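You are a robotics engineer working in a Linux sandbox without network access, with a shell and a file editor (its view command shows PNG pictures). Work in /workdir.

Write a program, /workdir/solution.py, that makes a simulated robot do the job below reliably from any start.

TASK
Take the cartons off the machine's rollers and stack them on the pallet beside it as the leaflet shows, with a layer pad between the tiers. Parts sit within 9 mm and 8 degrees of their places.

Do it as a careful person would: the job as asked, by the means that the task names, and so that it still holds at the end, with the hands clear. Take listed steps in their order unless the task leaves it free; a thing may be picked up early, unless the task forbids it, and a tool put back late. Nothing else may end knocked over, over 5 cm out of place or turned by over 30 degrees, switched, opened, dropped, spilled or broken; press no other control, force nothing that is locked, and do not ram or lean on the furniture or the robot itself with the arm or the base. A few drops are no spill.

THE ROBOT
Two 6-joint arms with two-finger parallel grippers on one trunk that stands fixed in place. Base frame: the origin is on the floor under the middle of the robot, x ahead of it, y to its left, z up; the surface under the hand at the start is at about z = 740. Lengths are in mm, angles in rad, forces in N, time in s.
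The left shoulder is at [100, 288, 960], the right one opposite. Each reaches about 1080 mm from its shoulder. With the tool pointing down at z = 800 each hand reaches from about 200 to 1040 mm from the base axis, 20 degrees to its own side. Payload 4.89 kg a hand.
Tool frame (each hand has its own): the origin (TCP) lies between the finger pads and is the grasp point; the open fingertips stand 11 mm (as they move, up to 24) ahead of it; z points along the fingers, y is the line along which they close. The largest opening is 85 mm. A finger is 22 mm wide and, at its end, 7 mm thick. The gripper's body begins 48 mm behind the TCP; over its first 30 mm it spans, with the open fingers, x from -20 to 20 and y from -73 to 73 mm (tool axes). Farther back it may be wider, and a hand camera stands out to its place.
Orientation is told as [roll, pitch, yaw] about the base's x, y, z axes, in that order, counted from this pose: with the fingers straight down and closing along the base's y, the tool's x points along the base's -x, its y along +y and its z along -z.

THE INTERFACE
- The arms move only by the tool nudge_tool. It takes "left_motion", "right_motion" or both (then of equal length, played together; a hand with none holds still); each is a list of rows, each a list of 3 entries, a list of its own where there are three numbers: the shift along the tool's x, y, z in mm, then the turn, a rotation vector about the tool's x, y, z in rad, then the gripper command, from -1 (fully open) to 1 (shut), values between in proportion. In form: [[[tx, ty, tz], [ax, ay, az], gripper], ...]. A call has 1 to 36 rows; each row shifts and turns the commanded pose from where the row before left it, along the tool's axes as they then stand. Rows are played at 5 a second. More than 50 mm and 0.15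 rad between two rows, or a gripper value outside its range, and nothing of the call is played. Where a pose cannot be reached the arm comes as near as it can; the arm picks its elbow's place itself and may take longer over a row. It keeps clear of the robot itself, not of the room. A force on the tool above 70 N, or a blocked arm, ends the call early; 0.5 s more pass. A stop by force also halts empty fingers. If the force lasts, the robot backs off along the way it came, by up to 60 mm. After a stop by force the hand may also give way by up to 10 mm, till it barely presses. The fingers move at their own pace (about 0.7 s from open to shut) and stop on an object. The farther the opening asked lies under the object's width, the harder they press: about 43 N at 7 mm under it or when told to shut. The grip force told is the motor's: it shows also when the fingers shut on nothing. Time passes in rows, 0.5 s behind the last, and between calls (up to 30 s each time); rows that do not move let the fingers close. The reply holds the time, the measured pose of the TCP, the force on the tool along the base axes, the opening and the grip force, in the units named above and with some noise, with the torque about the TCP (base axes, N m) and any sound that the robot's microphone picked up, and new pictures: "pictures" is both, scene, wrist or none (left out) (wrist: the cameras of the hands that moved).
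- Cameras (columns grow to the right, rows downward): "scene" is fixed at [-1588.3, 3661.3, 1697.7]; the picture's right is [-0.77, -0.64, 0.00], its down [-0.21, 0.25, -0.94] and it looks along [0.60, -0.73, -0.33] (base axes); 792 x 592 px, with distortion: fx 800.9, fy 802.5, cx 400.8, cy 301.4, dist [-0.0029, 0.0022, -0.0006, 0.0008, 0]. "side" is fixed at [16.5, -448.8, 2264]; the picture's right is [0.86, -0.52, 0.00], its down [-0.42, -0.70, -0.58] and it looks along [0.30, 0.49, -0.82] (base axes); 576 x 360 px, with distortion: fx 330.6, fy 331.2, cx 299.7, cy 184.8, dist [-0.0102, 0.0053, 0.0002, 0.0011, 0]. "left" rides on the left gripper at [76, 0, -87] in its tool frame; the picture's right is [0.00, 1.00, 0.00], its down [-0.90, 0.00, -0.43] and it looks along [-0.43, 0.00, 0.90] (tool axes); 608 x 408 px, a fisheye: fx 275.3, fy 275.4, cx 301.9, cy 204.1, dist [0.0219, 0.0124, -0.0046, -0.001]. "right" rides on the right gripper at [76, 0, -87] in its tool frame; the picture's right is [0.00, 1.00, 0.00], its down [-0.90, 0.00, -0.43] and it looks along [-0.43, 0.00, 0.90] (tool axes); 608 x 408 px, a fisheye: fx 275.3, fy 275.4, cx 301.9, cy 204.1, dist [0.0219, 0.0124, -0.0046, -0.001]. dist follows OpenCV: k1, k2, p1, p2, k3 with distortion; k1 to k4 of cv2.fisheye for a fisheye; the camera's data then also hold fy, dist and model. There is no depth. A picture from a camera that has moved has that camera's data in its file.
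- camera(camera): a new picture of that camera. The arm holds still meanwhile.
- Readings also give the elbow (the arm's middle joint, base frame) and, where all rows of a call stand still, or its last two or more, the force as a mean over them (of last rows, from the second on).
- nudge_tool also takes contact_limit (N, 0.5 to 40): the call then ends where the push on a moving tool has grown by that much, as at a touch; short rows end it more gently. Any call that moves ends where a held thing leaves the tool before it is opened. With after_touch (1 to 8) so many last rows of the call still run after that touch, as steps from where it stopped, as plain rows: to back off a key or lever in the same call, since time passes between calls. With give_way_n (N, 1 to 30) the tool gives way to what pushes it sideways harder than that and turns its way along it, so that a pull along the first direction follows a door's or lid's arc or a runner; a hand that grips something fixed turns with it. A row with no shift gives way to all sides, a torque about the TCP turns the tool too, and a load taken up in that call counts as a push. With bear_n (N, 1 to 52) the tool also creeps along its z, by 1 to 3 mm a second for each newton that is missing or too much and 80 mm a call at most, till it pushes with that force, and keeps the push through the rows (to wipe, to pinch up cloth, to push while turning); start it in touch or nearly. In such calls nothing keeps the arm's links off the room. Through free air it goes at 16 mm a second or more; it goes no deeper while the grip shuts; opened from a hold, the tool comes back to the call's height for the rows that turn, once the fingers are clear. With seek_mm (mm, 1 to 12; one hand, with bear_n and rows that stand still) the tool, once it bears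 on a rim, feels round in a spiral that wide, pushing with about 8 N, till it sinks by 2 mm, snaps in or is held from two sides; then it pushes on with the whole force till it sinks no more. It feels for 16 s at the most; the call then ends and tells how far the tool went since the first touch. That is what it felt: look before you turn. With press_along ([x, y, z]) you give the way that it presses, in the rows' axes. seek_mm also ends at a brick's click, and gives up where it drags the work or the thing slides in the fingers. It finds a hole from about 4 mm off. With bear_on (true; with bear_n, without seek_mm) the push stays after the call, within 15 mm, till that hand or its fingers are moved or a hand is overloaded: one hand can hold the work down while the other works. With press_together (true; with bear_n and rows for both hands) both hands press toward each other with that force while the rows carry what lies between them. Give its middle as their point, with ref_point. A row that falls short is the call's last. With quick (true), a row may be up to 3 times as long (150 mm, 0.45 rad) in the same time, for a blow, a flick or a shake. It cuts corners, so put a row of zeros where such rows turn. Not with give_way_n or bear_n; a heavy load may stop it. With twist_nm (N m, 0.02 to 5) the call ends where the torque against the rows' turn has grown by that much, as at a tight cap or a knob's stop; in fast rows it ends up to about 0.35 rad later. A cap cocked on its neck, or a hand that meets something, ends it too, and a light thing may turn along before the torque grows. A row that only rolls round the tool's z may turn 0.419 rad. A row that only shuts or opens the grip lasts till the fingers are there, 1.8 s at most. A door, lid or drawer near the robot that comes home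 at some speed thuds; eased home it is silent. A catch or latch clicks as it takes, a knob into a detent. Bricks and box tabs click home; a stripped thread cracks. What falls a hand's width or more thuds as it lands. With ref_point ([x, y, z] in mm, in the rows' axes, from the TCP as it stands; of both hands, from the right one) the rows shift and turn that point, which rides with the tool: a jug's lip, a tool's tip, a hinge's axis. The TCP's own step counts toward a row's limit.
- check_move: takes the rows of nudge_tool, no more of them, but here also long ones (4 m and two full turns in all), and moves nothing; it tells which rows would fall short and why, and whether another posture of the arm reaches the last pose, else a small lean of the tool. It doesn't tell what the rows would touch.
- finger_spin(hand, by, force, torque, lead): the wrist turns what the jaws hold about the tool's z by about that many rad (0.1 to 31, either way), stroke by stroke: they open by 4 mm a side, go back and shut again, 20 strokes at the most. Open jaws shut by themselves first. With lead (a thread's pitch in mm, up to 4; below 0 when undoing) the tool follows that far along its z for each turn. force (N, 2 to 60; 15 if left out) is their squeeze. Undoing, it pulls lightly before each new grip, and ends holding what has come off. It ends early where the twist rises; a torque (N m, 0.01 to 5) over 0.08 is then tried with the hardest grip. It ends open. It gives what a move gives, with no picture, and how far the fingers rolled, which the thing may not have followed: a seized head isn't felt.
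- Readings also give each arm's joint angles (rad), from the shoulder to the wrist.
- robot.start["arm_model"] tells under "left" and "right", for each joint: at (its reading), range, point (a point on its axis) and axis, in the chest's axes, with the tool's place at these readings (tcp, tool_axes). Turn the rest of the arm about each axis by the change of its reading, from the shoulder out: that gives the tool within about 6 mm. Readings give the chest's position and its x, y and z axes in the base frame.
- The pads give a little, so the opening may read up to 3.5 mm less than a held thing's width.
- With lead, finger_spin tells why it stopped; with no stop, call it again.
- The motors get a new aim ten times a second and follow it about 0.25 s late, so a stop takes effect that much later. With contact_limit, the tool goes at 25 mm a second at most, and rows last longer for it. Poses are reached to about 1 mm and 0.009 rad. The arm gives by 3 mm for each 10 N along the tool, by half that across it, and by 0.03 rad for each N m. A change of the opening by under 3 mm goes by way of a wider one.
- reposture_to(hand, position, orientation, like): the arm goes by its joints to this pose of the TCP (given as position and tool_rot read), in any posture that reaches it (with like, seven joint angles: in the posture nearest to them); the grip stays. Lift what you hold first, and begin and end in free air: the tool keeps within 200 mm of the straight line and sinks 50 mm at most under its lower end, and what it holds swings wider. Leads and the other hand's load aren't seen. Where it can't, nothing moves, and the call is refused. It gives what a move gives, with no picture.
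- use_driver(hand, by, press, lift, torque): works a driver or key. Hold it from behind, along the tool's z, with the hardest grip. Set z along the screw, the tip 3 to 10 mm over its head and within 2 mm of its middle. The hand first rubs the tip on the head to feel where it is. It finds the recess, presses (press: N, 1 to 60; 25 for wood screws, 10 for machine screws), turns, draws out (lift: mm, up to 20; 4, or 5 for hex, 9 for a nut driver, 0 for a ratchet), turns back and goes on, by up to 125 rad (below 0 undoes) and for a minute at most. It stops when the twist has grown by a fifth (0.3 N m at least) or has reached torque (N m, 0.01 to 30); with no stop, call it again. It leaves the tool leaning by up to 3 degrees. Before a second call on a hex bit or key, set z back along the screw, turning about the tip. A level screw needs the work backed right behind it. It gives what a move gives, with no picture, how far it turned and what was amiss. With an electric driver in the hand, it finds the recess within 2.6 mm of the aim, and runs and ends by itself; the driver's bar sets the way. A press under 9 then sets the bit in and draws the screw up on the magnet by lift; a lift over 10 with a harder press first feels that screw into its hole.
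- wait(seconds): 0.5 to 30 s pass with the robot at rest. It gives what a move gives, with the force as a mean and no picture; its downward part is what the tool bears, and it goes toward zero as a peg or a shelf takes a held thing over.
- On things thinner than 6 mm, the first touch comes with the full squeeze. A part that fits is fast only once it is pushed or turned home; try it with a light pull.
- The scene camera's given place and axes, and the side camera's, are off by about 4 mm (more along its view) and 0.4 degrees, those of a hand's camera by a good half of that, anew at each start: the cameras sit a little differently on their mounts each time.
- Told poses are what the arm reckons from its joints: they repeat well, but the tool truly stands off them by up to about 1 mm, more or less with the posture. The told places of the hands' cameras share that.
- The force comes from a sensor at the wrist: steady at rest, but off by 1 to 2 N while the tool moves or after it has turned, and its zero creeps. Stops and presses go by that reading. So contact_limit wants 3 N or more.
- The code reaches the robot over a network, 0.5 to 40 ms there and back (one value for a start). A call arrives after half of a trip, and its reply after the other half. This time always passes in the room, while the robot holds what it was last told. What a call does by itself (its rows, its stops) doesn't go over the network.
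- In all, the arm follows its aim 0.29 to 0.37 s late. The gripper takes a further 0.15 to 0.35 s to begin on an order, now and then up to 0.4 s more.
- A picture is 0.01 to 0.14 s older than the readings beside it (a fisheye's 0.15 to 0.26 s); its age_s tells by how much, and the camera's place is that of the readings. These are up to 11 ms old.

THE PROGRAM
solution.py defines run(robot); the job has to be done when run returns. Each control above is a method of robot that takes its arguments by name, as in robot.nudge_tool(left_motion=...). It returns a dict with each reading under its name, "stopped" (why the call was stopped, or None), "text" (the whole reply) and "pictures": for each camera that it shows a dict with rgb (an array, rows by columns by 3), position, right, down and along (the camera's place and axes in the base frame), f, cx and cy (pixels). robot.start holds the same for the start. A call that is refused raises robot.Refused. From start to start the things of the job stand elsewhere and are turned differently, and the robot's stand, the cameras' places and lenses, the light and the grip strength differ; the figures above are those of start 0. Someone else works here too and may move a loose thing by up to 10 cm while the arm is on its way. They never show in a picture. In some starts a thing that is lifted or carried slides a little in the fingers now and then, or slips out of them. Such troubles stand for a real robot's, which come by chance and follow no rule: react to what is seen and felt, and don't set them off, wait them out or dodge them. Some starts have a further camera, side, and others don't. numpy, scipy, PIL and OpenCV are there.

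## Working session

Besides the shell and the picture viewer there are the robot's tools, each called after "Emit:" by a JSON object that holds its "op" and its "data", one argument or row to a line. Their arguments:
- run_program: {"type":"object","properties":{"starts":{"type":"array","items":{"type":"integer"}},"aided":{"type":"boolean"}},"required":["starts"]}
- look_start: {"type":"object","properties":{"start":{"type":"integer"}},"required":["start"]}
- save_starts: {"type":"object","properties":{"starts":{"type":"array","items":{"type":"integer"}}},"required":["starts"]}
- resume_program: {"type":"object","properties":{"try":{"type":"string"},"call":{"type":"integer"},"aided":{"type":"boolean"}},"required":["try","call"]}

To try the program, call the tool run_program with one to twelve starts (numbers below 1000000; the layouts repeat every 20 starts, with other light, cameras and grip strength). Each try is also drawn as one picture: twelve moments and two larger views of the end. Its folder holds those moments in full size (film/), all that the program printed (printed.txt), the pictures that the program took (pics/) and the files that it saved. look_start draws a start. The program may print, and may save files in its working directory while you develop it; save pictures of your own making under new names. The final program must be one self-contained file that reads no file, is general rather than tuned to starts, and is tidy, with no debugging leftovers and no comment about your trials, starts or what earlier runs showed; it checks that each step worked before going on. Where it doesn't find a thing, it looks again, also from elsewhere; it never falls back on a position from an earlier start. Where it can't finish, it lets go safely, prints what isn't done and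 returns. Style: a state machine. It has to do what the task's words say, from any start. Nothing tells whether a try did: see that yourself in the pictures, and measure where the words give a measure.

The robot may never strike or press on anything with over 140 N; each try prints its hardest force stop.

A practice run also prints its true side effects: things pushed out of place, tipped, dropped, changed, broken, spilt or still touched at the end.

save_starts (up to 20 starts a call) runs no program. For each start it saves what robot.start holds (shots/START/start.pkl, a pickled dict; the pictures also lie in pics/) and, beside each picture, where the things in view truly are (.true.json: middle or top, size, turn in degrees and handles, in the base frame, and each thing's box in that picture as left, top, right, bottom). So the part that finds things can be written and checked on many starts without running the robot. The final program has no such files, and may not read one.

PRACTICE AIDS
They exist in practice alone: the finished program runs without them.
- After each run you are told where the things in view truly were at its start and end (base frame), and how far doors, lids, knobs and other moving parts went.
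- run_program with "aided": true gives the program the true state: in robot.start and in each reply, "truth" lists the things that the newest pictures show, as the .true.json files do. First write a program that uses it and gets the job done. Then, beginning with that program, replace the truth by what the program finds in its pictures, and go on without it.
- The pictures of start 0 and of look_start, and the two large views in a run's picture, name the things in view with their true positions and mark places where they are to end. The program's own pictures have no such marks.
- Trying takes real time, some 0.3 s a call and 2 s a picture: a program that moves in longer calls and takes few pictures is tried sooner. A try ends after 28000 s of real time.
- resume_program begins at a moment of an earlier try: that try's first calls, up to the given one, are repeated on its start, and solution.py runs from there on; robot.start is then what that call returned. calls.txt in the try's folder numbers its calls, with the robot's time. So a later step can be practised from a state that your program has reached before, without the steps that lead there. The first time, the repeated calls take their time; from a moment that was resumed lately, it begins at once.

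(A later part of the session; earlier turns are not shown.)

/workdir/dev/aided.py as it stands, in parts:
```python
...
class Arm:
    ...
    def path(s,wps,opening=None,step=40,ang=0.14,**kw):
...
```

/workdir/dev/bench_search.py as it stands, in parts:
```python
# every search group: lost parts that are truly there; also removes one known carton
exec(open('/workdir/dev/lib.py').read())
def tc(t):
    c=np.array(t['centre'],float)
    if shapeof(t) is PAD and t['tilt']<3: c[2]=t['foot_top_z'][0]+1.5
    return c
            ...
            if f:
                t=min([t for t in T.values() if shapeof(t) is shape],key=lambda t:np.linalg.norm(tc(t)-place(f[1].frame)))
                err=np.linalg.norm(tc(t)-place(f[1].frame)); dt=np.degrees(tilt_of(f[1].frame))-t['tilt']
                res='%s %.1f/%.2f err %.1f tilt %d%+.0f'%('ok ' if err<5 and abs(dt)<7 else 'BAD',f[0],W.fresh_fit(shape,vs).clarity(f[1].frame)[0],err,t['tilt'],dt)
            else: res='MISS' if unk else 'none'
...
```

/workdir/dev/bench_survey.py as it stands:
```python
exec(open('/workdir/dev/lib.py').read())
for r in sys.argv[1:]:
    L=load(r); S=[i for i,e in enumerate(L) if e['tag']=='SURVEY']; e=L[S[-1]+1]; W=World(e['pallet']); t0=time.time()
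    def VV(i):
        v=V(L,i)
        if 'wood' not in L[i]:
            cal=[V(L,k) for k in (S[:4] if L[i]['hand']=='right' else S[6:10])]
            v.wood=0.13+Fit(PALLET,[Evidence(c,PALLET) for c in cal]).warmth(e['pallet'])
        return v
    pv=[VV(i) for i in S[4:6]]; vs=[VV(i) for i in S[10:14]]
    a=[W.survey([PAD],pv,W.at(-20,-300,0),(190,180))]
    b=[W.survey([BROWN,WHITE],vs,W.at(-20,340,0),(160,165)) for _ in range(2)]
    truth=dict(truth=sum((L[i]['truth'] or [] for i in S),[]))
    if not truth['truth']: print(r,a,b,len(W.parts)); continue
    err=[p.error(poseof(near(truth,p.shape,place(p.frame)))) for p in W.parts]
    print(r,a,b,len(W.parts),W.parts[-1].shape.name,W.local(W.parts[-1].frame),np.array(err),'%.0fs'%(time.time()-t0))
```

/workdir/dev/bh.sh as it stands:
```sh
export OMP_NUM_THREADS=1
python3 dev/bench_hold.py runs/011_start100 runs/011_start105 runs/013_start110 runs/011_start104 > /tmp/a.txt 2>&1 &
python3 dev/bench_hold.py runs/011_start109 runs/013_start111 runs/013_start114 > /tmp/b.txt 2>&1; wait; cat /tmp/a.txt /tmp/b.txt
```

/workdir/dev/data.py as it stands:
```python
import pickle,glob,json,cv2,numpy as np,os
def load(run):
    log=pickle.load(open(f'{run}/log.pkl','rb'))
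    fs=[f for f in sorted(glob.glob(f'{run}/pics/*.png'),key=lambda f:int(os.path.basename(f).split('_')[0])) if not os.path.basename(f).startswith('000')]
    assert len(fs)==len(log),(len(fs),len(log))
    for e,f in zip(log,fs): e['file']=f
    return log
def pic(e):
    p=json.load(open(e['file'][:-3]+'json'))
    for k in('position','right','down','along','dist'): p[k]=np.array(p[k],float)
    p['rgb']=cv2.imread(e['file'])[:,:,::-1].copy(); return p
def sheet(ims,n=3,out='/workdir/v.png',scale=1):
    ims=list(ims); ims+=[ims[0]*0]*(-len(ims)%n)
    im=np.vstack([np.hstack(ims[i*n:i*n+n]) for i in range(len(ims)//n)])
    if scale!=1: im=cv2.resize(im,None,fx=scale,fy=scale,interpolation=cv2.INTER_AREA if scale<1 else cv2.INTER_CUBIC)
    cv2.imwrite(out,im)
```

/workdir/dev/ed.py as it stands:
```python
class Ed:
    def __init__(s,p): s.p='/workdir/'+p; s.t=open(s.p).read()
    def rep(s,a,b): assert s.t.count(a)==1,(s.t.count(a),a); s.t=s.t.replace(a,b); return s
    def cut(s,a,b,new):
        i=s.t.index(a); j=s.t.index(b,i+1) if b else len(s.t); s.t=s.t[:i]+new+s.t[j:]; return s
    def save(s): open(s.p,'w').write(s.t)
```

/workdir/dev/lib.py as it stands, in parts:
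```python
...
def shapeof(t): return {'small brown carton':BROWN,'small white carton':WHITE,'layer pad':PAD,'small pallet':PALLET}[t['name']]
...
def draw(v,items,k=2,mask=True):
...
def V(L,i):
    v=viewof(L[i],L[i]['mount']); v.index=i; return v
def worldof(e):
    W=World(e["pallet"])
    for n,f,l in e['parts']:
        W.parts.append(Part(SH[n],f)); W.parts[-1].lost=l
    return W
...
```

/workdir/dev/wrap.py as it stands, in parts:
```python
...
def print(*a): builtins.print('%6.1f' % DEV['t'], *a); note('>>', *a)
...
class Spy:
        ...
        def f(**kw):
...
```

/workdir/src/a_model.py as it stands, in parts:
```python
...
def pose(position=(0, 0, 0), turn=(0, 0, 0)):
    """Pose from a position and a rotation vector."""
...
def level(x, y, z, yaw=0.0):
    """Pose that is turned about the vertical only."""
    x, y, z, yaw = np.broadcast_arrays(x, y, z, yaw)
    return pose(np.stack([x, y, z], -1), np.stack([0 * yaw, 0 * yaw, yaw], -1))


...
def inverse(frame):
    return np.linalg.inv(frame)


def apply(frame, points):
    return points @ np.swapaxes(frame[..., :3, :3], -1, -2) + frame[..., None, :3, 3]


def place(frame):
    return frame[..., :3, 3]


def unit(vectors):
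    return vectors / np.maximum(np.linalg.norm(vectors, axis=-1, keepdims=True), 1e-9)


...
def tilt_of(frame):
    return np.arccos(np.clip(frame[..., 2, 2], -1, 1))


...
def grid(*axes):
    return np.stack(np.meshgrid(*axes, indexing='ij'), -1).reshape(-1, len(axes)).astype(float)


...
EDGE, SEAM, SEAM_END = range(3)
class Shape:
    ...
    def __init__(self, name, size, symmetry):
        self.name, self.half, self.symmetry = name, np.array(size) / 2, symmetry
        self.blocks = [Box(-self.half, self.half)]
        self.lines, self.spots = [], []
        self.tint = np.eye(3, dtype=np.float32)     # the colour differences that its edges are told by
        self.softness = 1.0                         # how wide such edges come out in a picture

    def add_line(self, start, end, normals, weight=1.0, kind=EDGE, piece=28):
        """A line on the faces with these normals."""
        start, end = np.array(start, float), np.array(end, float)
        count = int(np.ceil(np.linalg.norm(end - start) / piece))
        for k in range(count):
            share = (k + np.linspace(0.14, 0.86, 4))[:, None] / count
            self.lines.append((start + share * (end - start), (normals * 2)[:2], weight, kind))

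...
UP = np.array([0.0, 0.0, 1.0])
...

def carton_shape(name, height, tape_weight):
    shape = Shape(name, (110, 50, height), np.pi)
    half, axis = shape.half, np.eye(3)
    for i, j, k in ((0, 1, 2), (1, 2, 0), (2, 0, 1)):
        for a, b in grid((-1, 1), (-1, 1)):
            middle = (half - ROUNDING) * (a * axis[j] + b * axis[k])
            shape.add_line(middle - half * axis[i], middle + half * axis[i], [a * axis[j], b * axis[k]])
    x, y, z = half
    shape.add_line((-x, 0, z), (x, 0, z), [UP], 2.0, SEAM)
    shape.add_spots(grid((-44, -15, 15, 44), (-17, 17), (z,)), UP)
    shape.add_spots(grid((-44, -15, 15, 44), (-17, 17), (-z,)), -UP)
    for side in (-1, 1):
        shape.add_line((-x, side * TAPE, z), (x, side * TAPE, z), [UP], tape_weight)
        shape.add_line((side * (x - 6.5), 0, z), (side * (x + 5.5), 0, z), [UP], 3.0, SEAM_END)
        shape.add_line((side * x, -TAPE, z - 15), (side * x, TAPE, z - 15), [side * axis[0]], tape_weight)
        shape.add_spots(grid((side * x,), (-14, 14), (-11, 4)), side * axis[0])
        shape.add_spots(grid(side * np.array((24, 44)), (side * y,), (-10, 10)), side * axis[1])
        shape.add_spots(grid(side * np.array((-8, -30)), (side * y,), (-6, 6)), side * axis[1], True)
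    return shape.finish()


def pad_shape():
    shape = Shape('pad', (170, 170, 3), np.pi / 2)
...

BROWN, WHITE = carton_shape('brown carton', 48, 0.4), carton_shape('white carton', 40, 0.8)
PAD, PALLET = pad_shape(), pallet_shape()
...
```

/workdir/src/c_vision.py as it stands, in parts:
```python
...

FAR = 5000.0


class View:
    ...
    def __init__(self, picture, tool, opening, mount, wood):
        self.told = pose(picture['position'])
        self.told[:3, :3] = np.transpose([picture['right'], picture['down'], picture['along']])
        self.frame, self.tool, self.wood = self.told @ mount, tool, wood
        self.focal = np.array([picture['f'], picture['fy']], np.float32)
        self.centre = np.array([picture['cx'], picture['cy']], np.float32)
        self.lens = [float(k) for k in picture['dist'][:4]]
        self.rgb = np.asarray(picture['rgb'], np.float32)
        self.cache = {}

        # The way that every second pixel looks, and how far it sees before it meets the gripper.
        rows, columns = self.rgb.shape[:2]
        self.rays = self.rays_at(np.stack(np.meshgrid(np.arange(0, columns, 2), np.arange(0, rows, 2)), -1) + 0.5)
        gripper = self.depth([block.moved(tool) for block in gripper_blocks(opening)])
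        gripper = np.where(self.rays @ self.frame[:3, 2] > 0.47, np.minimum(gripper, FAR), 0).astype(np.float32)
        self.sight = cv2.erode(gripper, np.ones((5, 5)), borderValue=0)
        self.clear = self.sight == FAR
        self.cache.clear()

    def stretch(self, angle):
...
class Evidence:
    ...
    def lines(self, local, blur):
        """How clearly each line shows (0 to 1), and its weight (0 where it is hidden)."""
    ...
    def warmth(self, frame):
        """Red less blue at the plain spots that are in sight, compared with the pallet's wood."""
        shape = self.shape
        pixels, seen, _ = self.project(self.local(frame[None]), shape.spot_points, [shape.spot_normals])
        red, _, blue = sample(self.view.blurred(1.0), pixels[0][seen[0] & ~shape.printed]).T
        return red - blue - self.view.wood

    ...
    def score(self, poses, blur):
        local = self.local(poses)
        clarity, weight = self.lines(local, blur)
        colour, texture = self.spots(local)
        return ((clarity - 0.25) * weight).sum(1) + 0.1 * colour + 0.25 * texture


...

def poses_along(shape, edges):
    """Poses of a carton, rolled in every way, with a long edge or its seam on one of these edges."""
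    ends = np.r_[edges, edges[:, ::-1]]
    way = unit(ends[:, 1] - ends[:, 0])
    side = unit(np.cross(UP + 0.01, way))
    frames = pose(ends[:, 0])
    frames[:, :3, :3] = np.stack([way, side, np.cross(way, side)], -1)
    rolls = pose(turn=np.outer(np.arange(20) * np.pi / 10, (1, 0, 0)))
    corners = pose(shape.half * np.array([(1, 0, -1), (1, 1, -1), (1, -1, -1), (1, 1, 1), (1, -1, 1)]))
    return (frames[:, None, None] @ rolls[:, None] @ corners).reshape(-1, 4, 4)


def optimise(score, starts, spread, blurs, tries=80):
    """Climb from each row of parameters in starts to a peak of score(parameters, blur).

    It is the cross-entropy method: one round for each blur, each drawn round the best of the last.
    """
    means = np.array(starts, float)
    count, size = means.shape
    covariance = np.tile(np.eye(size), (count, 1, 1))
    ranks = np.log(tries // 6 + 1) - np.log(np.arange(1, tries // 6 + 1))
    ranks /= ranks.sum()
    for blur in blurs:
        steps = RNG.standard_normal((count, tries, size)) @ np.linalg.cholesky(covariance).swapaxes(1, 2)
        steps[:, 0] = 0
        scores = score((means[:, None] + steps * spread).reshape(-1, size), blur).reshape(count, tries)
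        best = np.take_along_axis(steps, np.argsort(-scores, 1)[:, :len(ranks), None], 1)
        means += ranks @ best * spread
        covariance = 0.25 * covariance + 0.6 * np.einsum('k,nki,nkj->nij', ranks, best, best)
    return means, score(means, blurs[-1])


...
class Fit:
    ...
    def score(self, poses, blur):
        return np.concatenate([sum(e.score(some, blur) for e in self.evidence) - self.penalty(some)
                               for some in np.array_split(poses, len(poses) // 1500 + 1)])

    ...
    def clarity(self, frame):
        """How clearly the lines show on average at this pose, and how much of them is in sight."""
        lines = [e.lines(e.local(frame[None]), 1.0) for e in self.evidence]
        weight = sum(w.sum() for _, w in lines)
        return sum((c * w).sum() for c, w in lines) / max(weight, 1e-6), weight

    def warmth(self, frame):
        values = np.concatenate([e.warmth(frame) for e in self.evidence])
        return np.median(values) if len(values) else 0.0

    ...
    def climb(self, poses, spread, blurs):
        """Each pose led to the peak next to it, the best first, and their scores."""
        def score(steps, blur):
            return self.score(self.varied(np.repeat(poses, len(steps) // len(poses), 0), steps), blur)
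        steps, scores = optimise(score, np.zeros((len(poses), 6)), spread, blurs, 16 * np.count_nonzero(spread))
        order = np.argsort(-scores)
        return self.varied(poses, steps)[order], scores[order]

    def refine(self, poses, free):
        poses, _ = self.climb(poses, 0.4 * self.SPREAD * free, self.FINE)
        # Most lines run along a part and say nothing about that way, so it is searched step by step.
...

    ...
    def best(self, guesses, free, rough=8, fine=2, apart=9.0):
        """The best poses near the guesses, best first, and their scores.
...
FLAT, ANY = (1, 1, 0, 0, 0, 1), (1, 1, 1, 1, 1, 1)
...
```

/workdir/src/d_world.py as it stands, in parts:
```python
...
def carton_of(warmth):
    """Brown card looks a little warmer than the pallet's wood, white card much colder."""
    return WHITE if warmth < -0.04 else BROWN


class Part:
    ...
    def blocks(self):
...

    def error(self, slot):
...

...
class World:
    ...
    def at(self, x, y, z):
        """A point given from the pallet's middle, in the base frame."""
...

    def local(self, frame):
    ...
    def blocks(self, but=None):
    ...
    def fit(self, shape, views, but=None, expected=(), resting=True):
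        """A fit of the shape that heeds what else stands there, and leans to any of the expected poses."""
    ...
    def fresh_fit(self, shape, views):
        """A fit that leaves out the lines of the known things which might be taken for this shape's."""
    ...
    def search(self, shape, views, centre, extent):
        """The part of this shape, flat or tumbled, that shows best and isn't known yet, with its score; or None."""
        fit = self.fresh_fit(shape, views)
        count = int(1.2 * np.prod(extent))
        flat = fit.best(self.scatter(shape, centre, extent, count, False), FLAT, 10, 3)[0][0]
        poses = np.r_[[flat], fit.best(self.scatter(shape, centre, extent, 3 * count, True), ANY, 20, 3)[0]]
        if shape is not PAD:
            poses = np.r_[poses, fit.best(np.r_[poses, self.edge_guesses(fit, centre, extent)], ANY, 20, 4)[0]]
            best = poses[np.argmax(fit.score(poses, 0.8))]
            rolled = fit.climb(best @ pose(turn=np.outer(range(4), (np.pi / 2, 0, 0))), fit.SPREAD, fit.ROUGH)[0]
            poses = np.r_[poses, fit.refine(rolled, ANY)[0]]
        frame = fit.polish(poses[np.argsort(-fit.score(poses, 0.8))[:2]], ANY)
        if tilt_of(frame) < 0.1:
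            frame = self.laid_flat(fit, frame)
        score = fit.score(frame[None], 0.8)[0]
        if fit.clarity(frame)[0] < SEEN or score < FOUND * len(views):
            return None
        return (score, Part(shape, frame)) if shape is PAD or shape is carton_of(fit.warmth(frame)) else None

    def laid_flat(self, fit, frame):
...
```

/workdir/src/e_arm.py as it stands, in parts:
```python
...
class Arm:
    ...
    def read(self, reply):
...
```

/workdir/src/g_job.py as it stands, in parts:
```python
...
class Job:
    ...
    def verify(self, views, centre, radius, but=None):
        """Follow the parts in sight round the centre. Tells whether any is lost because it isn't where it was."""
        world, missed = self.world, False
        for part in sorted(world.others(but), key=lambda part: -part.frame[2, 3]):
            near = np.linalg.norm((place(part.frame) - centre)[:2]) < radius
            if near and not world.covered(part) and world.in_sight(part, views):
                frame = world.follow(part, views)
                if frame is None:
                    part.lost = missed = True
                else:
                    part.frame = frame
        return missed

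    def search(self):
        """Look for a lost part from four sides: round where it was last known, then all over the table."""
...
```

```bash
cd /workdir; cp -r src /tmp/src_before_label; cat > /tmp/e.py <<'EOF'
import sys; sys.path.insert(0,'/workdir/dev')
from ed import Ed
Ed('src/a_model.py').rep('''        self.lines, self.spots = [], []
''','''        self.lines, self.spots = [], []
        self.landmarks = []                         # lines that may give the part away: from where to where
''').rep('''        count = int(np.ceil(np.linalg.norm(end - start) / piece))
''','''        if weight >= 1 and kind != SEAM_END:
            self.landmarks += [(a, b) for a, b in ((start, end), (end, start)) if a[0] > 0]
        count = int(np.ceil(np.linalg.norm(end - start) / piece))
''').rep('''def carton_shape(name, height, tape_weight):
''','''def carton_shape(name, height, tape_weight, label_weight):
''').rep('''side * axis[1], True)
''','''side * axis[1], True)
        label = np.array([(12.5, y, 13.2), (-44, y, 13.2), (-44, y, -13.2), (12.5, y, -13.2)]) * (side, side, 1)
        for k in range(4 if label_weight else 0):
            shape.add_line(label[k - 1], label[k], [side * axis[1]], label_weight)
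''').rep("carton_shape('brown carton', 48, 0.4), carton_shape('white carton', 40, 0.8)","carton_shape('brown carton', 48, 0.4, 1.0), carton_shape('white carton', 40, 0.8, 0.0)").save()
Ed('src/c_vision.py').cut('def poses_along(','def optimise(','''def frames_along(lines):
    """A frame at the start of each line, with its x along the line."""
    way = unit(lines[:, 1] - lines[:, 0])
    side = unit(np.cross(UP + 0.01, way))
    frames = pose(lines[:, 0])
    frames[:, :3, :3] = np.stack([way, side, np.cross(way, side)], -1)
    return frames


def poses_along(shape, edges):
    """Poses of a carton, rolled in every way, in which one of its landmarks lies on one of these edges."""
    edges, landmarks = np.r_[edges, edges[:, ::-1]], np.array(shape.landmarks)
    seen, whole = (np.linalg.norm(lines[:, 1] - lines[:, 0], axis=1) for lines in (edges, landmarks))
    e, m = np.nonzero((seen[:, None] < whole + 8) & ((whole > 100) | (seen[:, None] > 0.6 * whole)))
    rolls = pose(turn=np.outer(np.arange(20) * np.pi / 10, (1, 0, 0)))
    return (frames_along(edges)[e, None] @ rolls @ inverse(frames_along(landmarks))[m, None]).reshape(-1, 4, 4)


''').save()
Ed('src/d_world.py').rep('''            rolled = fit.climb(best @ pose(turn=np.outer(range(4), (np.pi / 2, 0, 0))), fit.SPREAD, fit.ROUGH)[0]
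            poses = np.r_[poses, fit.refine(rolled, ANY)[0]]
''','''            # A carton looks much the same when it is rolled by a quarter turn, or slid along itself.
            for roll in np.arange(4) * np.pi / 2:
                slid = best @ pose(np.outer(np.arange(-60, 61, 3), (1, 0, 0)), (roll, 0, 0))
                poses = np.r_[poses, fit.best(slid, ANY, 3, 1)[0]]
''').rep('''        return (score, Part(shape, frame)) if shape is PAD or shape is carton_of(fit.warmth(frame)) else None
''','''        return (score, Part(shape, frame)) if shape is PAD or self.is_of_kind(fit, views, frame, score) else None

    def is_of_kind(self, fit, views, frame, score):
        """Whether a carton is of the kind that was fitted to it, going by its colour and by how the other kind fits."""
        other = self.fresh_fit(WHITE if fit.shape is BROWN else BROWN, views)
        rival = other.best(frame @ level(0, 0, (-4, 0, 4)), ANY, 3, 2, 2)[1][0]
        return rival < score * (1.2 if fit.shape is carton_of(fit.warmth(frame)) else 0.8)
''').save()
Ed('dev/bench_search.py').rep("if shapeof(t) is shape],key=lambda t:np.linalg.norm(tc(t)-place(f[1].frame)))","if (shapeof(t) is PAD)==(shape is PAD)],key=lambda t:np.linalg.norm(tc(t)-place(f[1].frame)),default=dict(centre=[0,0,0],tilt=0,name='layer pad',foot_top_z=[0]))").rep("'ok ' if err<5 and abs(dt)<7 else 'BAD'","'ok ' if err<5 and abs(dt)<7 and shapeof(t) is shape else 'BAD'").save()
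EOF
python3 /tmp/e.py; export OMP_NUM_THREADS=1; (time python3 dev/bench_search.py runs/019_start157 runs/019_start155 > /tmp/bs_a1.txt) 2>&1 | grep real & (python3 dev/bench_search.py runs/019_start159 runs/019_start154 runs/019_start120 runs/019_start123 > /tmp/bs_b1.txt); wait; cat /tmp/bs_a1.txt /tmp/bs_b1.txt | grep -v none | cut -c10-170
```

```text
real	4m37.970s
157 22 4 brown [ -1. 130.] [([2.0, 132.0, 764.0], 0)] ok  45.4/0.63 err 1.2 tilt 0+0 12s
157 27 4 brown [-177.  103.] [([-164.0, 121.0, 764.0], 0)] ok  58.7/0.64 err 0.9 tilt 0+0 12s
157 42 4 brown [ -5. 273.] [([-27.0, 299.0, 816.0], 0)] ok  51.4/0.61 err 1.2 tilt 0+0 11s
157 64 4 brown [-21. 158.] [([-15.0, 126.0, 774.0], 90)] ok  29.6/0.67 err 2.5 tilt 90-2 11s
157 69 4 brown [-18. 125.] [([-15.0, 126.0, 774.0], 90)] ok  28.0/0.66 err 1.8 tilt 90-0 12s
157 74 4 brown [-178.  105.] [([-31.0, 132.0, 774.0], 68)] ok  23.4/0.44 err 2.1 tilt 68-0 12s
157 78 4 brown [-110.  209.] [([-31.0, 132.0, 774.0], 68)] ok  23.6/0.53 err 3.2 tilt 68+5 12s
157 82 4 brown [-110.   -1.] [([-31.0, 132.0, 774.0], 68)] BAD 13.2/0.40 err 4.4 tilt 68+10 11s
157 86 3 brown [ 76. 210.] [([-31.0, 132.0, 774.0], 68)] ok  13.8/0.61 err 2.6 tilt 68+6 9s
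157 89 4 brown [59. 22.] [([-31.0, 132.0, 774.0], 68)] ok  12.6/0.42 err 2.8 tilt 68-0 10s
155 16 4 brown [ 20. 114.] [([29.0, 139.0, 765.0], 90)] ok  28.3/0.54 err 0.7 tilt 90-0 11s
155 21 4 brown [-177.  106.] [([-164.0, 120.0, 765.0], 90)] ok  28.2/0.50 err 0.6 tilt 90+0 11s
155 30 4 brown [-82. 611.] [([-83.0, 611.0, 795.0], 90)] ok  24.2/0.57 err 0.7 tilt 90+0 9s
155 69 4 brown [-97.   1.] [([-181.0, -1.0, 764.0], 180)] ok  25.5/0.53 err 1.8 tilt 180-1 12s
155 84 4 brown [ 73. 611.] [([77.0, 610.0, 795.0], 90)] ok  26.3/0.57 err 0.6 tilt 90+0 10s
155 118 4 pad [ 20. -58.] [([23.0, -58.0, 878.0], 0)] ok  37.6/0.70 err 0.1 tilt 0+0 6s
155 135 4 white [-32. 133.] [([-27.0, 132.0, 769.0], 22)] ok  36.6/0.56 err 0.8 tilt 22-0 11s
155 140 4 white [-179.  106.] [([-84.0, 131.0, 769.0], 26)] ok  26.6/0.44 err 1.8 tilt 26+4 11s
155 154 4 white [-86. 131.] [([-84.0, 131.0, 769.0], 26)] ok  25.7/0.47 err 1.8 tilt 26+3 11s
159 26 4 brown [-137.  347.] [([-135.0, 323.0, 817.0], 90)] ok  25.8/0.50 err 1.5 tilt 90-1 11s
159 31 4 brown [-138.  306.] [([-134.0, 310.0, 817.0], 90)] ok  30.6/0.53 err 0.9 tilt 90-1 11s
159 37 4 brown [-86. 465.] [([-105.0, 375.0, 865.0], 90)] ok  21.6/0.57 err 1.2 tilt 90-0 10s
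159 46 4 brown [-41. 609.] [([-38.0, 608.0, 795.0], 90)] ok  29.7/0.52 err 1.2 tilt 90-0 11s
159 77 4 brown [-20. 429.] [([-23.0, 463.0, 816.0], 0)] ok  38.6/0.58 err 0.1 tilt 0+0 11s
159 88 4 brown [ 17. 130.] [([21.0, 134.0, 773.0], 13)] ok  38.8/0.54 err 1.8 tilt 13+1 12s
159 93 4 brown [-178.  104.] [] ok  32.5/0.49 err 1.8 tilt 13-1 12s
159 97 4 brown [-111.  209.] [([21.0, 134.0, 773.0], 13)] ok  32.8/0.55 err 2.1 tilt 13-0 12s
154 31 4 brown [-26.  28.] [([20.0, -0.0, 847.0], 33)] ok  29.4/0.61 err 0.4 tilt 33-1 12s
154 45 4 pad [  69. -233.] [([119.0, -278.0, 742.0], 0)] ok  37.5/0.70 err 0.3 tilt 0+0 4s
154 52 4 pad [ -11. -134.] [([12.0, -171.0, 773.0], 13)] BAD 31.5/0.66 err 9.0 tilt 13-0 6s
154 79 4 brown [-13. 140.] [([3.0, 131.0, 764.0], 0)] ok  39.3/0.62 err 0.7 tilt 0+0 12s
154 84 4 brown [-177.  105.] [([-164.0, 122.0, 764.0], 0)] ok  50.7/0.59 err 0.5 tilt 0+0 12s
154 115 4 white [ -15. -106.] [([7.0, -131.0, 760.0], 180)] ok  19.2/0.62 err 3.4 tilt 180-2 9s
154 120 3 white [  10. -162.] [] BAD 22.0/0.64 err 1076.5 tilt 0+180 8s
154 127 4 white [ -64. -215.] [([-59.0, -215.0, 795.0], 90)] ok  22.2/0.56 err 0.9 tilt 90+0 8s
120 16 4 brown [36. 23.] [([60.0, 2.0, 802.0], 0)] ok  29.8/0.56 err 1.0 tilt 0+0 11s
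120 26 4 brown [-41.  -8.] [([-39.0, -13.0, 802.0], 0)] ok  32.5/0.59 err 0.7 tilt 0+0 12s
120 41 4 brown [19. 73.] [([30.0, 104.0, 802.0], 25)] ok  36.2/0.61 err 1.0 tilt 25-0 11s
120 57 4 brown [-65.  27.] [([-64.0, 29.0, 853.0], 0)] ok  29.2/0.64 err 1.0 tilt 0+0 11s
120 73 4 brown [ 50. 159.] [([68.0, 143.0, 817.0], 17)] ok  35.9/0.57 err 0.9 tilt 17-0 11s
120 107 4 white [-48. -21.] [([-27.0, -57.0, 900.0], 0)] ok  36.1/0.70 err 0.2 tilt 0+0 11s
123 21 4 brown [-37.  12.] [([-33.0, 13.0, 802.0], 0)] ok  28.0/0.54 err 1.1 tilt 0+0 11s
123 36 4 brown [23. 67.] [([38.0, 87.0, 803.0], 90)] ok  25.5/0.58 err 0.9 tilt 90+0 11s
123 44 4 brown [-43. 609.] [([-40.0, 610.0, 795.0], 90)] ok  27.6/0.53 err 0.5 tilt 90+0 10s
123 80 4 brown [-34.  62.] [([-12.0, 131.0, 765.0], 90)] ok  28.9/0.62 err 1.8 tilt 90-3 11s
123 84 4 brown [-110.   -1.] [([-12.0, 131.0, 765.0], 90)] ok  17.1/0.63 err 3.3 tilt 90-1 11s
123 89 4 brown [-179.  102.] [([-162.0, 119.0, 765.0], 90)] ok  30.3/0.51 err 0.9 tilt 90+0 12s
123 101 4 brown [-164.  121.] [([-159.0, 121.0, 767.0], 92)] ok  32.4/0.54 err 1.0 tilt 92+1 12s
123 109 4 brown [-72. 345.] [([-67.0, 344.0, 817.0], 90)] ok  35.3/0.52 err 0.5 tilt 90+0 12s
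123 117 4 brown [-84. 611.] [([-80.0, 611.0, 795.0], 90)] ok  25.0/0.58 err 1.0 tilt 90-0 9s
123 132 4 pad [-120. -308.] [([-90.0, -387.0, 742.0], 0)] ok  35.1/0.69 err 0.8 tilt 0+0 4s
123 139 4 pad [-24. -59.] [([-29.0, -60.0, 879.0], 0)] ok  35.9/0.67 err 0.9 tilt 0+0 7s
123 156 4 white [-38.  51.] [([-36.0, 53.0, 900.0], 0)] ok  29.1/0.64 err 1.3 tilt 0+0 11s
```

```bash
cd /workdir; cat dev/bench_follow.py; export OMP_NUM_THREADS=1; (python3 dev/bench_follow.py runs/015_start115 runs/015_start116 runs/019_start120 > /tmp/f1.txt 2>&1) & (python3 dev/bench_survey.py runs/015_start115 runs/015_start116 runs/015_start117 runs/019_start120 runs/019_start154 runs/019_start159 > /tmp/f2.txt 2>&1); wait; cut -c1-200 /tmp/f1.txt | tail -40; cut -c1-200 /tmp/f2.txt | tail -30
```

```text
exec(open('/workdir/dev/lib.py').read())
# single-view follow of all flat cartons near the tool, started from the truth plus noise
for r in sys.argv[1:]:
    L=load(r); E=[]; t0=time.time(); none=0; out=0
    for i,e in enumerate(L):
        if e['tag'] not in('APPROACH','INSPECT','CHECK_LAYER') or not e['truth']: continue
        W=worldof(e); v=V(L,i)
        for p in W.others():
            t=near(e,p.shape,place(p.frame)); T=poseof(t)
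            p.T=T if distance(T,p.frame)<12 and t['tilt']<2 else None
            if p.T is not None: p.frame=shifted(T,-0.8*UP*(p.shape is not PAD))
        for p in W.others():
            if p.T is None or W.covered(p) or np.linalg.norm((place(p.frame)-e['p'])[:2])>(30 if e['tag']=='APPROACH' else 140): continue
            if not W.in_sight(p,[v]): out+=1; continue
            keep=p.frame; p.frame=shifted(keep,RNG.normal(0,1.5,3)*(1,1,0)); f=W.follow(p,[v]); p.frame=keep
            if f is None: none+=1; print(' ',i,e['tag'],p.shape.name,W.local(keep),'NONE'); continue
            d=p.T[:3,:3].T@(place(f)-place(p.T)); cl=W.fit(p.shape,[v],p).clarity(f); yaw=np.degrees(wrap(yaw_of(f)-yaw_of(p.T),p.shape.symmetry))
            E.append(np.r_[d[:2],yaw,cl[0],p.shape is PAD])
            if np.abs(d[:2]).max()>2.5 or abs(yaw)>1.5: print(' ',i,e['tag'],p.shape.name,W.local(keep),d,'yaw %.1f'%yaw,'cl %.2f/%.0f'%cl)
    E=np.array(E)
    for k in (0,1):
        A=E[E[:,4]==k]
        if len(A): print(r,'pad' if k else 'carton',len(A),'none',none,'out',out,'rms',np.sqrt((A[:,:3]**2).mean(0)),'cl min %.2f mean %.2f'%(A[:,3].min(),A[:,3].mean()),'%.2fs'%((time.time()-t0)/len(E)))
  99 INSPECT white carton [-27.3 -56.9 899.2] NONE
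runs/015_start115 carton 56 none 1 out 0 rms [0.7 0.4 0.3] cl min 0.41 mean 0.61 0.16s
runs/015_start115 pad 8 none 1 out 0 rms [0.6 0.4 0.2] cl min 0.68 mean 0.71 0.16s
runs/015_start116 carton 59 none 0 out 0 rms [0.6 0.4 0.3] cl min 0.42 mean 0.62 0.15s
runs/015_start116 pad 9 none 0 out 0 rms [0.6 1.1 0.3] cl min 0.66 mean 0.70 0.15s
  106 INSPECT white carton [-27.3 -57.1 899.2] NONE
runs/019_start120 carton 57 none 1 out 0 rms [0.7 0.7 0.4] cl min 0.47 mean 0.68 0.16s
runs/019_start120 pad 9 none 1 out 0 rms [0.7 0.6 0.3] cl min 0.66 mean 0.70 0.16s
runs/015_start115 [True] [True, True] 14 brown carton [-138.3  214.   816. ] [0.9 0.5 0.9 0.8 0.7 0.8 1.4 0.8 0.6 1.4 0.6 0.2 0.1 0.5] 14s
runs/015_start116 [True] [True, True] 14 brown carton [ 96.8 214.2 816. ] [0.5 1.1 0.9 0.6 0.9 0.8 0.4 0.3 0.8 1.1 0.6 0.3 0.7 0.9] 13s
runs/015_start117 [True] [False, True] 14 brown carton [-136.6  381.9  816. ] [0.4 2.  1.7 1.5 1.4 1.5 1.3 1.4 1.8 1.7 0.9 1.  1.1 0.8] 14s
runs/019_start120 [True] [True, True] 14 brown carton [-137.7  306.4  816. ] [1.5 0.4 0.3 0.7 0.4 0.8 0.3 0.4 0.4 1.1 0.4 0.8 0.4 0.3] 14s
runs/019_start154 [True] [False, True] 14 brown carton [-136.5  214.3  816. ] [1.3 0.6 0.4 1.  0.3 1.8 1.5 0.3 1.6 1.3 1.7 0.7 0.6 0.5] 15s
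runs/019_start159 [True] [False, True] 14 brown carton [-139.5  213.6  816. ] [1.6 0.8 1.4 1.3 1.  1.5 0.9 1.2 1.1 0.8 1.7 0.4 0.7 0.8] 14s
```

```bash
cd /workdir; cat > /tmp/t.py <<'EOF'
exec(open('/workdir/dev/lib.py').read())
ims=[]
for r,i in (('runs/015_start115',99),('runs/019_start120',106)):
    L=load(r); e=L[i]; W=worldof(e); v=V(L,i)
    p=min(W.parts,key=lambda p:np.linalg.norm(W.local(p.frame)-(-27,-57,899)))
    fit=W.fit(p.shape,[v],p,[p.frame]); f=fit.best(p.frame[None],FLAT,1,1)[0][0]
    print(fit.clarity(f),[sum(e.score(f @ pose(turn=[(roll, 0, 0)]), 0.8)[0] for e in fit.evidence) for roll in (0,np.pi)],p.error(f))
    ims.append(draw(v,[(p.shape,f,W.blocks(p))]))
cv2.imwrite('v.png',np.vstack(ims))
EOF
OMP_NUM_THREADS=1 python3 /tmp/t.py
```

```text
(np.float64(0.37500031710658016), np.float64(22.160964357852933)) [np.float64(3.5331202521920204), np.float64(4.534919083118439)] 1.3317118116511153
(np.float64(0.38843682259408985), np.float64(21.941399967670442)) [np.float64(3.7531138017773626), np.float64(4.672335296869278)] 0.83745369095804
```

View /workdir/v.png

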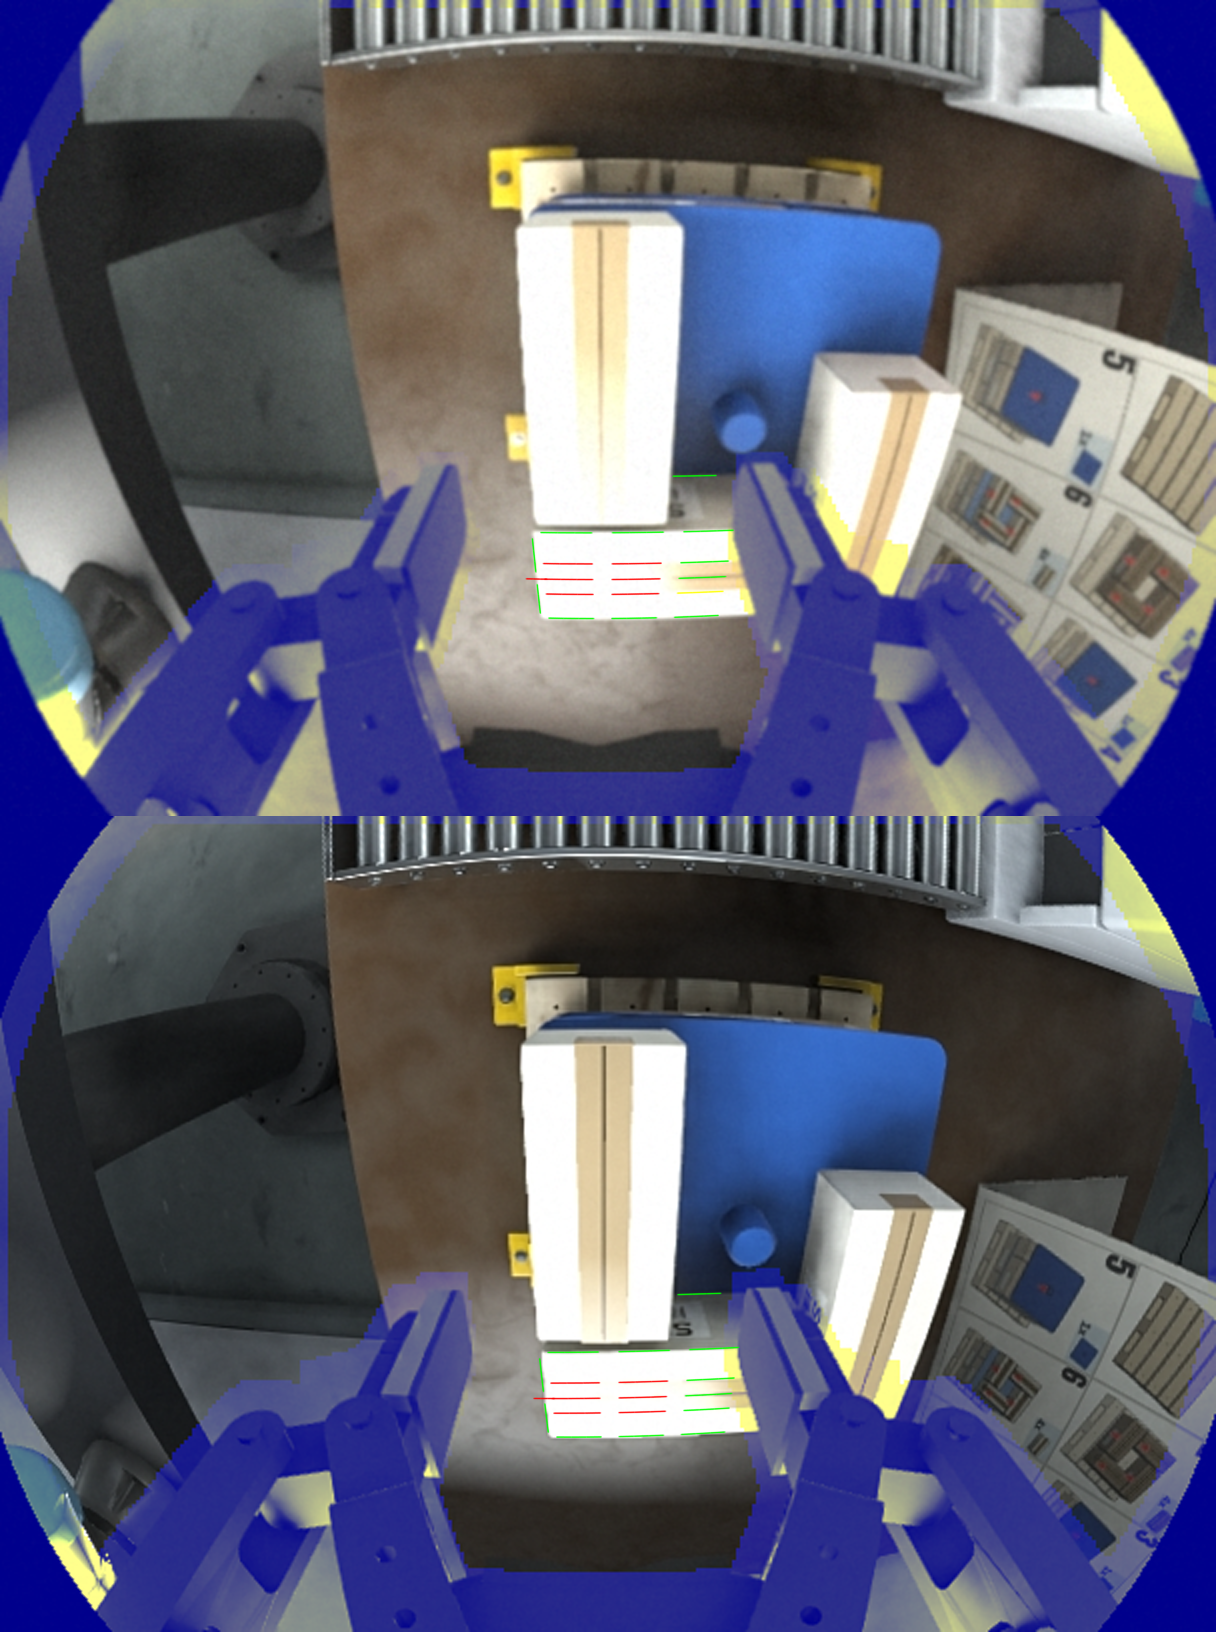

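```bash
cd /workdir; cat > /tmp/t.py <<'EOF'
exec(open('/workdir/dev/lib.py').read())
import glob
for r in sorted(glob.glob('runs/01[579]_start*')):
    L=load(r); best=(0,)
    for i,e in list(enumerate(L))[-25:]:
        if e['tag']!='INSPECT': continue
        a=np.asarray(pic(e)['rgb'],np.float32); m=cv2.erode(a.min(-1),np.ones((7,7)))
        best=max(best,((m>225).sum(),(m>235).sum(),(m>245).sum(),m.max(),i))
    print(r,best)
EOF
OMP_NUM_THREADS=1 python3 /tmp/t.py
```

```text
runs/015_start115 (np.int64(20600), np.int64(19447), np.int64(17938), np.float32(253.0), 108)
runs/015_start116 (np.int64(3053), np.int64(363), np.int64(0), np.float32(240.0), 122)
runs/015_start117 (np.int64(17122), np.int64(12024), np.int64(4730), np.float32(253.0), 96)
runs/015_start119 (np.int64(1929), np.int64(654), np.int64(39), np.float32(251.0), 73)
runs/015_start132 (np.int64(13794), np.int64(9979), np.int64(0), np.float32(242.0), 86)
runs/017_start134 (0,)
runs/017_start135 (0,)
runs/017_start137 (np.int64(3590), np.int64(2351), np.int64(2115), np.float32(254.0), 28)
runs/017_start139 (0,)
runs/019_start120 (np.int64(15653), np.int64(12522), np.int64(7198), np.float32(252.0), 115)
runs/019_start123 (np.int64(19864), np.int64(18562), np.int64(16225), np.float32(254.0), 173)
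runs/019_start154 (np.int64(11733), np.int64(5182), np.int64(3), np.float32(246.0), 143)
runs/019_start155 (np.int64(9671), np.int64(8459), np.int64(6237), np.float32(253.0), 148)
runs/019_start157 (0,)
runs/019_start159 (0,)
```

```bash
cd /workdir; cat > /tmp/e.py <<'EOF'
import sys; sys.path.insert(0,'/workdir/dev')
from ed import Ed
Ed('src/c_vision.py').rep('''        self.cache.clear()
''','''        self.sight[cv2.erode(self.rgb.min(-1), np.ones((7, 7)))[::2, ::2] > GLARE] = 0
        self.cache.clear()
''').rep('''FAR = 5000.0
''','''FAR = 5000.0
GLARE = 232             # where the picture is brighter than this, it shows nothing
''').save()
EOF
python3 /tmp/e.py; export OMP_NUM_THREADS=1; (python3 dev/bench_follow.py runs/015_start115 runs/015_start132 runs/019_start120 > /tmp/f1.txt 2>&1) & (python3 dev/bench_follow.py runs/019_start123 runs/015_start117 runs/019_start154 > /tmp/f2.txt 2>&1); wait; cut -c1-200 /tmp/f1.txt /tmp/f2.txt; bash dev/bh.sh | cut -c1-200
```

```text
runs/015_start115 carton 56 none 0 out 1 rms [0.7 0.4 0.3] cl min 0.49 mean 0.62 0.16s
runs/015_start115 pad 8 none 0 out 1 rms [0.6 0.4 0.2] cl min 0.68 mean 0.71 0.16s
runs/015_start132 carton 55 none 0 out 0 rms [0.8 0.8 0.3] cl min 0.59 mean 0.68 0.16s
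runs/015_start132 pad 8 none 0 out 0 rms [0.7 0.4 0.2] cl min 0.69 mean 0.70 0.16s
  101 INSPECT white carton [ 55.8 -27.4 899.2] [-9.5  1.6 -0.8] yaw 0.5 cl 0.70/20
runs/019_start120 carton 57 none 0 out 1 rms [1.4 0.7 0.4] cl min 0.52 mean 0.68 0.16s
runs/019_start120 pad 9 none 0 out 1 rms [0.8 0.6 0.3] cl min 0.66 mean 0.69 0.16s
runs/019_start123 carton 65 none 0 out 1 rms [0.7 0.5 0.3] cl min 0.49 mean 0.63 0.17s
runs/019_start123 pad 11 none 0 out 1 rms [0.7 0.3 0.6] cl min 0.65 mean 0.69 0.17s
  24 INSPECT brown carton [ 58.6 -27.3 801.2] [-8.4 -0.9 -0.8] yaw 0.0 cl 0.59/20
  69 INSPECT brown carton [ 29.6 -57.3 852.2] [-2.6 -0.4 -0.8] yaw 0.1 cl 0.63/27
runs/015_start117 carton 59 none 0 out 0 rms [1.5 0.8 0.3] cl min 0.49 mean 0.63 0.16s
runs/015_start117 pad 9 none 0 out 0 rms [0.5 0.5 0.1] cl min 0.66 mean 0.68 0.16s
runs/019_start154 carton 73 none 0 out 0 rms [0.8 0.6 0.4] cl min 0.51 mean 0.67 0.16s
runs/019_start154 pad 9 none 0 out 0 rms [0.7 0.6 0.4] cl min 0.68 mean 0.71 0.16s
runs/011_start100 18 bad [0, 0] mean [ 0.7  0.2 -0.1 -0.1] std [0.3 0.7 0.8 0.7] 1.13s
runs/011_start105 37 bad [0, 0] mean [ 0.5  0.5 -0.   0.2] std [0.5 0.4 1.1 0.6] 1.05s
  31 1 CARRY brown [-21.3   0.8  29.5] tilt 70.1/25 score found/true 8.0/10.3
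  36 1 SET_DOWN brown [-6.   1.6  0. ] tilt 44.0/25 score found/true 5.8/11.0
  47 1 CARRY brown [ 4.  -0.   2.2] tilt 3.3/1 score found/true 10.2/12.3
runs/013_start110 48 bad [0, 3] mean [0.3 1.1 0.6 0.2] std [1.  0.6 0.8 0.7] 1.02s
runs/011_start104 41 bad [0, 0] mean [-0.3  0.7  0.4  0.7] std [0.6 0.4 0.5 0.5] 0.97s
runs/011_start109 3 bad [0, 0] mean [0.6 0.1 0.4 0.5] std [0.2 0.5 0.4 0.1] 1.15s
runs/013_start111 41 bad [0, 0] mean [-0.6  0.2 -0.2  0.2] std [0.4 0.6 0.7 0.7] 1.04s
  90 1 CARRY white [0.8 1.  3.6] tilt 1.7/1 score found/true 8.3/10.3
runs/013_start114 37 bad [0, 1] mean [1.  0.2 0.6 0.2] std [0.7 0.3 0.7 0.7] 1.02s
```

```bash
cd /workdir; cat > /tmp/t.py <<'EOF'
exec(open('/workdir/dev/lib.py').read())
ims=[]
for r,i,c in (('runs/015_start117',24,(57,-27,801)),('runs/019_start120',101,(57,-27,899))):
    L=load(r); e=L[i]; W=worldof(e); v=V(L,i)
    p=min(W.parts,key=lambda p:np.linalg.norm(W.local(p.frame)-c))
    fit=W.fit(p.shape,[v],p,[p.frame]); f=fit.best(p.frame[None],FLAT,1,1)[0][0]
    print(fit.score(f@level(np.arange(-16,17,2),0,0),0.8), p.error(f))
    ims.append(draw(v,[(p.shape,p.frame,W.blocks(p))])[100:700,200:1100])
cv2.imwrite('v.png',np.vstack(ims))
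EOF
OMP_NUM_THREADS=1 python3 /tmp/t.py
```

```text
[3.7 4.  4.9 6.2 6.3 6.1 5.  5.1 6.7 4.8 4.3 3.5 3.7 3.  2.8 3.1 3.3] 0.780332085612173
[6.9 7.4 8.2 8.  8.3 7.2 6.9 7.3 8.6 7.1 6.7 7.3 6.  5.3 5.7 5.6 5.6] 0.2784626345158683
```

View /workdir/v.png

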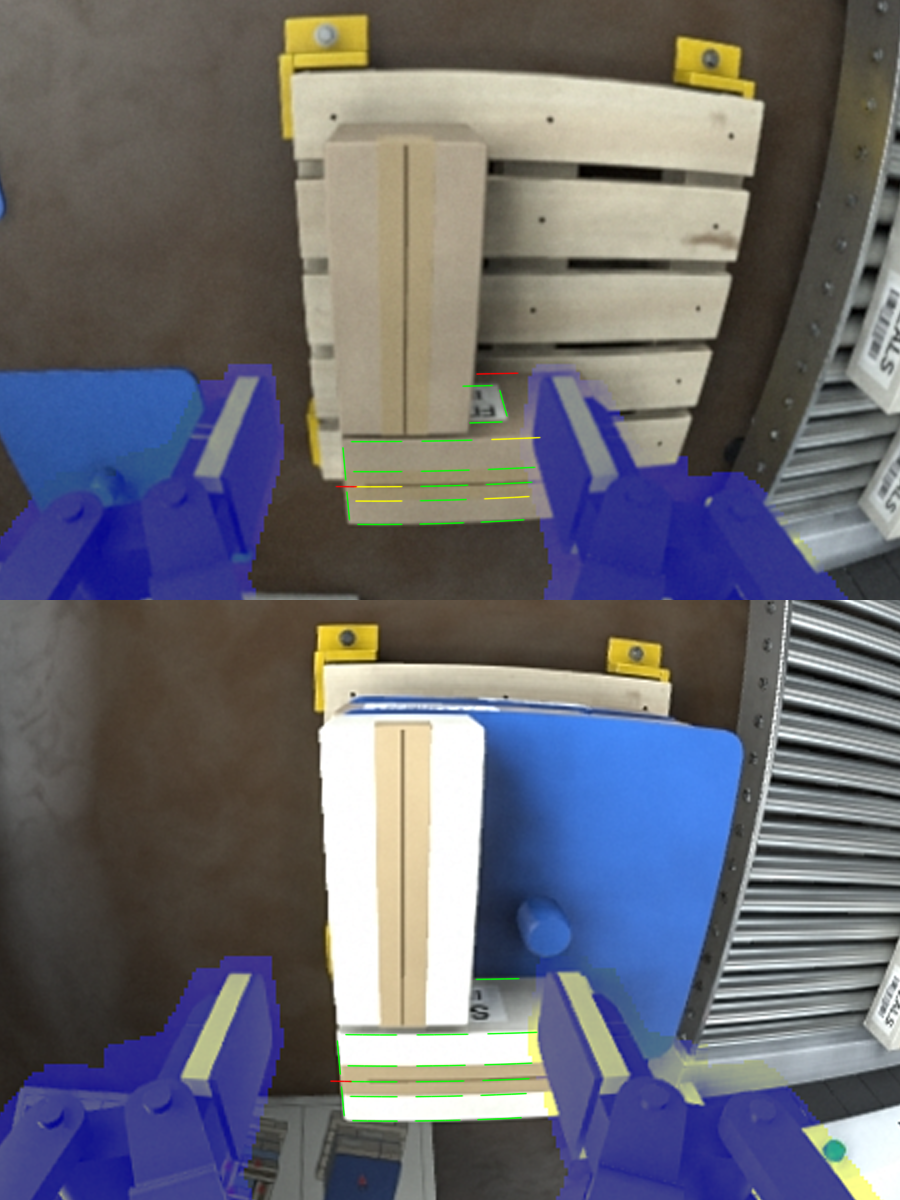

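```bash
cd /workdir; cat > /tmp/e.py <<'EOF'
import sys; sys.path.insert(0,'/workdir/dev')
from ed import Ed
Ed('src/g_job.py').rep('''                if frame is None:
                    part.lost = missed = True
''','''                if frame is None or (len(views) == 1 and part.error(frame) > 5):
                    part.lost = missed = True
''').save()
EOF
python3 /tmp/e.py; cat dev/crops.py; cat > /tmp/t.py <<'EOF'
exec(open('/workdir/dev/lib.py').read())
for r,g,sh,c in (('runs/019_start159',range(88,92),BROWN,(21,134,773)),('runs/019_start155',range(135,139),WHITE,(-27,132,769)),('runs/019_start155',range(154,158),WHITE,(-84,131,769)),('runs/019_start157',range(64,68),BROWN,(-15,126,774)),('runs/019_start157',range(74,78),BROWN,(-31,132,774))):
    L=load(r); W=worldof(L[g[0]]); vs=[V(L,i) for i in g]
    f=W.search(sh,vs,W.at(*c),(60,60))[1].frame; T=inverse(W.origin)@f
    P=apply(T,grid((-1,1),(-1,1),(-1,1))*sh.half); P=P[np.lexsort((P[:,2],P[:,0]>T[0,3]))]
    print(r,g[0],np.degrees(tilt_of(f))); print('  front',*P[:4].round()); print('  rear ',*P[4:].round())
EOF
OMP_NUM_THREADS=1 python3 /tmp/t.py; python3 dev/crops.py 019_start159:88,89,90,91:21,134,773 019_start155:154,155,156,157:-84,131,769 019_start157:64,65,66,67:-15,126,774
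```

```text
# crops.py RUN:ids:x,y,z ...  rows of crops round a base point
exec(open('/workdir/dev/lib.py').read())
rows=[]
for a in sys.argv[1:]:
    run,ids,p=a.split(':'); L=load('runs/'+run); p=np.array(eval(p),float); ims=[]
    for i in eval('('+ids+',)'):
        v=V(L,i); c=(v.pixels(apply(inverse(v.frame),p[None]))[0]*2).astype(int)
        raw=cv2.resize((255*(v.rgb[:,:,::-1]/255)**0.65).astype(np.uint8),None,fx=2,fy=2,interpolation=cv2.INTER_CUBIC)
        im=cv2.copyMakeBorder(raw,600,600,600,600,0); ims.append(im[c[1]+420:c[1]+780,c[0]+420:c[0]+780])
    rows.append(np.hstack(ims+[ims[0]*0]*(4-len(ims))))
cv2.imwrite('/workdir/v.png',np.vstack(rows))
runs/019_start159 88 14.294949882302458
  front [-33. 151. 740.] [-33. 102. 752.] [-37. 162. 787.] [-37. 113. 798.]
  rear  [ 77. 152. 750.] [ 76. 103. 761.] [ 73. 163. 796.] [ 72. 114. 808.]
runs/019_start155 135 21.637165398386305
  front [-82. 149. 742.] [-82. 102. 760.] [-82. 164. 779.] [-82. 117. 798.]
  rear  [ 28. 148. 740.] [ 28. 102. 759.] [ 28. 163. 777.] [ 28. 116. 796.]
runs/019_start155 154 29.37198386755078
  front [-139.  143.  740.] [-139.   99.  765.] [-139.  162.  775.] [-140.  119.  800.]
  rear  [-29. 142. 742.] [-29.  98. 766.] [-29. 162. 777.] [-30. 118. 801.]
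runs/019_start157 64 88.16560265636554
  front [-74. 147. 759.] [-74.  99. 760.] [-67. 148. 808.] [-66. 100. 809.]
  rear  [ 34. 147. 741.] [ 35.  99. 743.] [ 42. 149. 791.] [ 43. 101. 792.]
runs/019_start157 74 67.19994609831005
  front [-89. 143. 745.] [-88.  99. 764.] [-87. 163. 791.] [-86. 118. 810.]
  rear  [ 21. 143. 741.] [ 22.  99. 759.] [ 23. 163. 787.] [ 24. 118. 805.]
```

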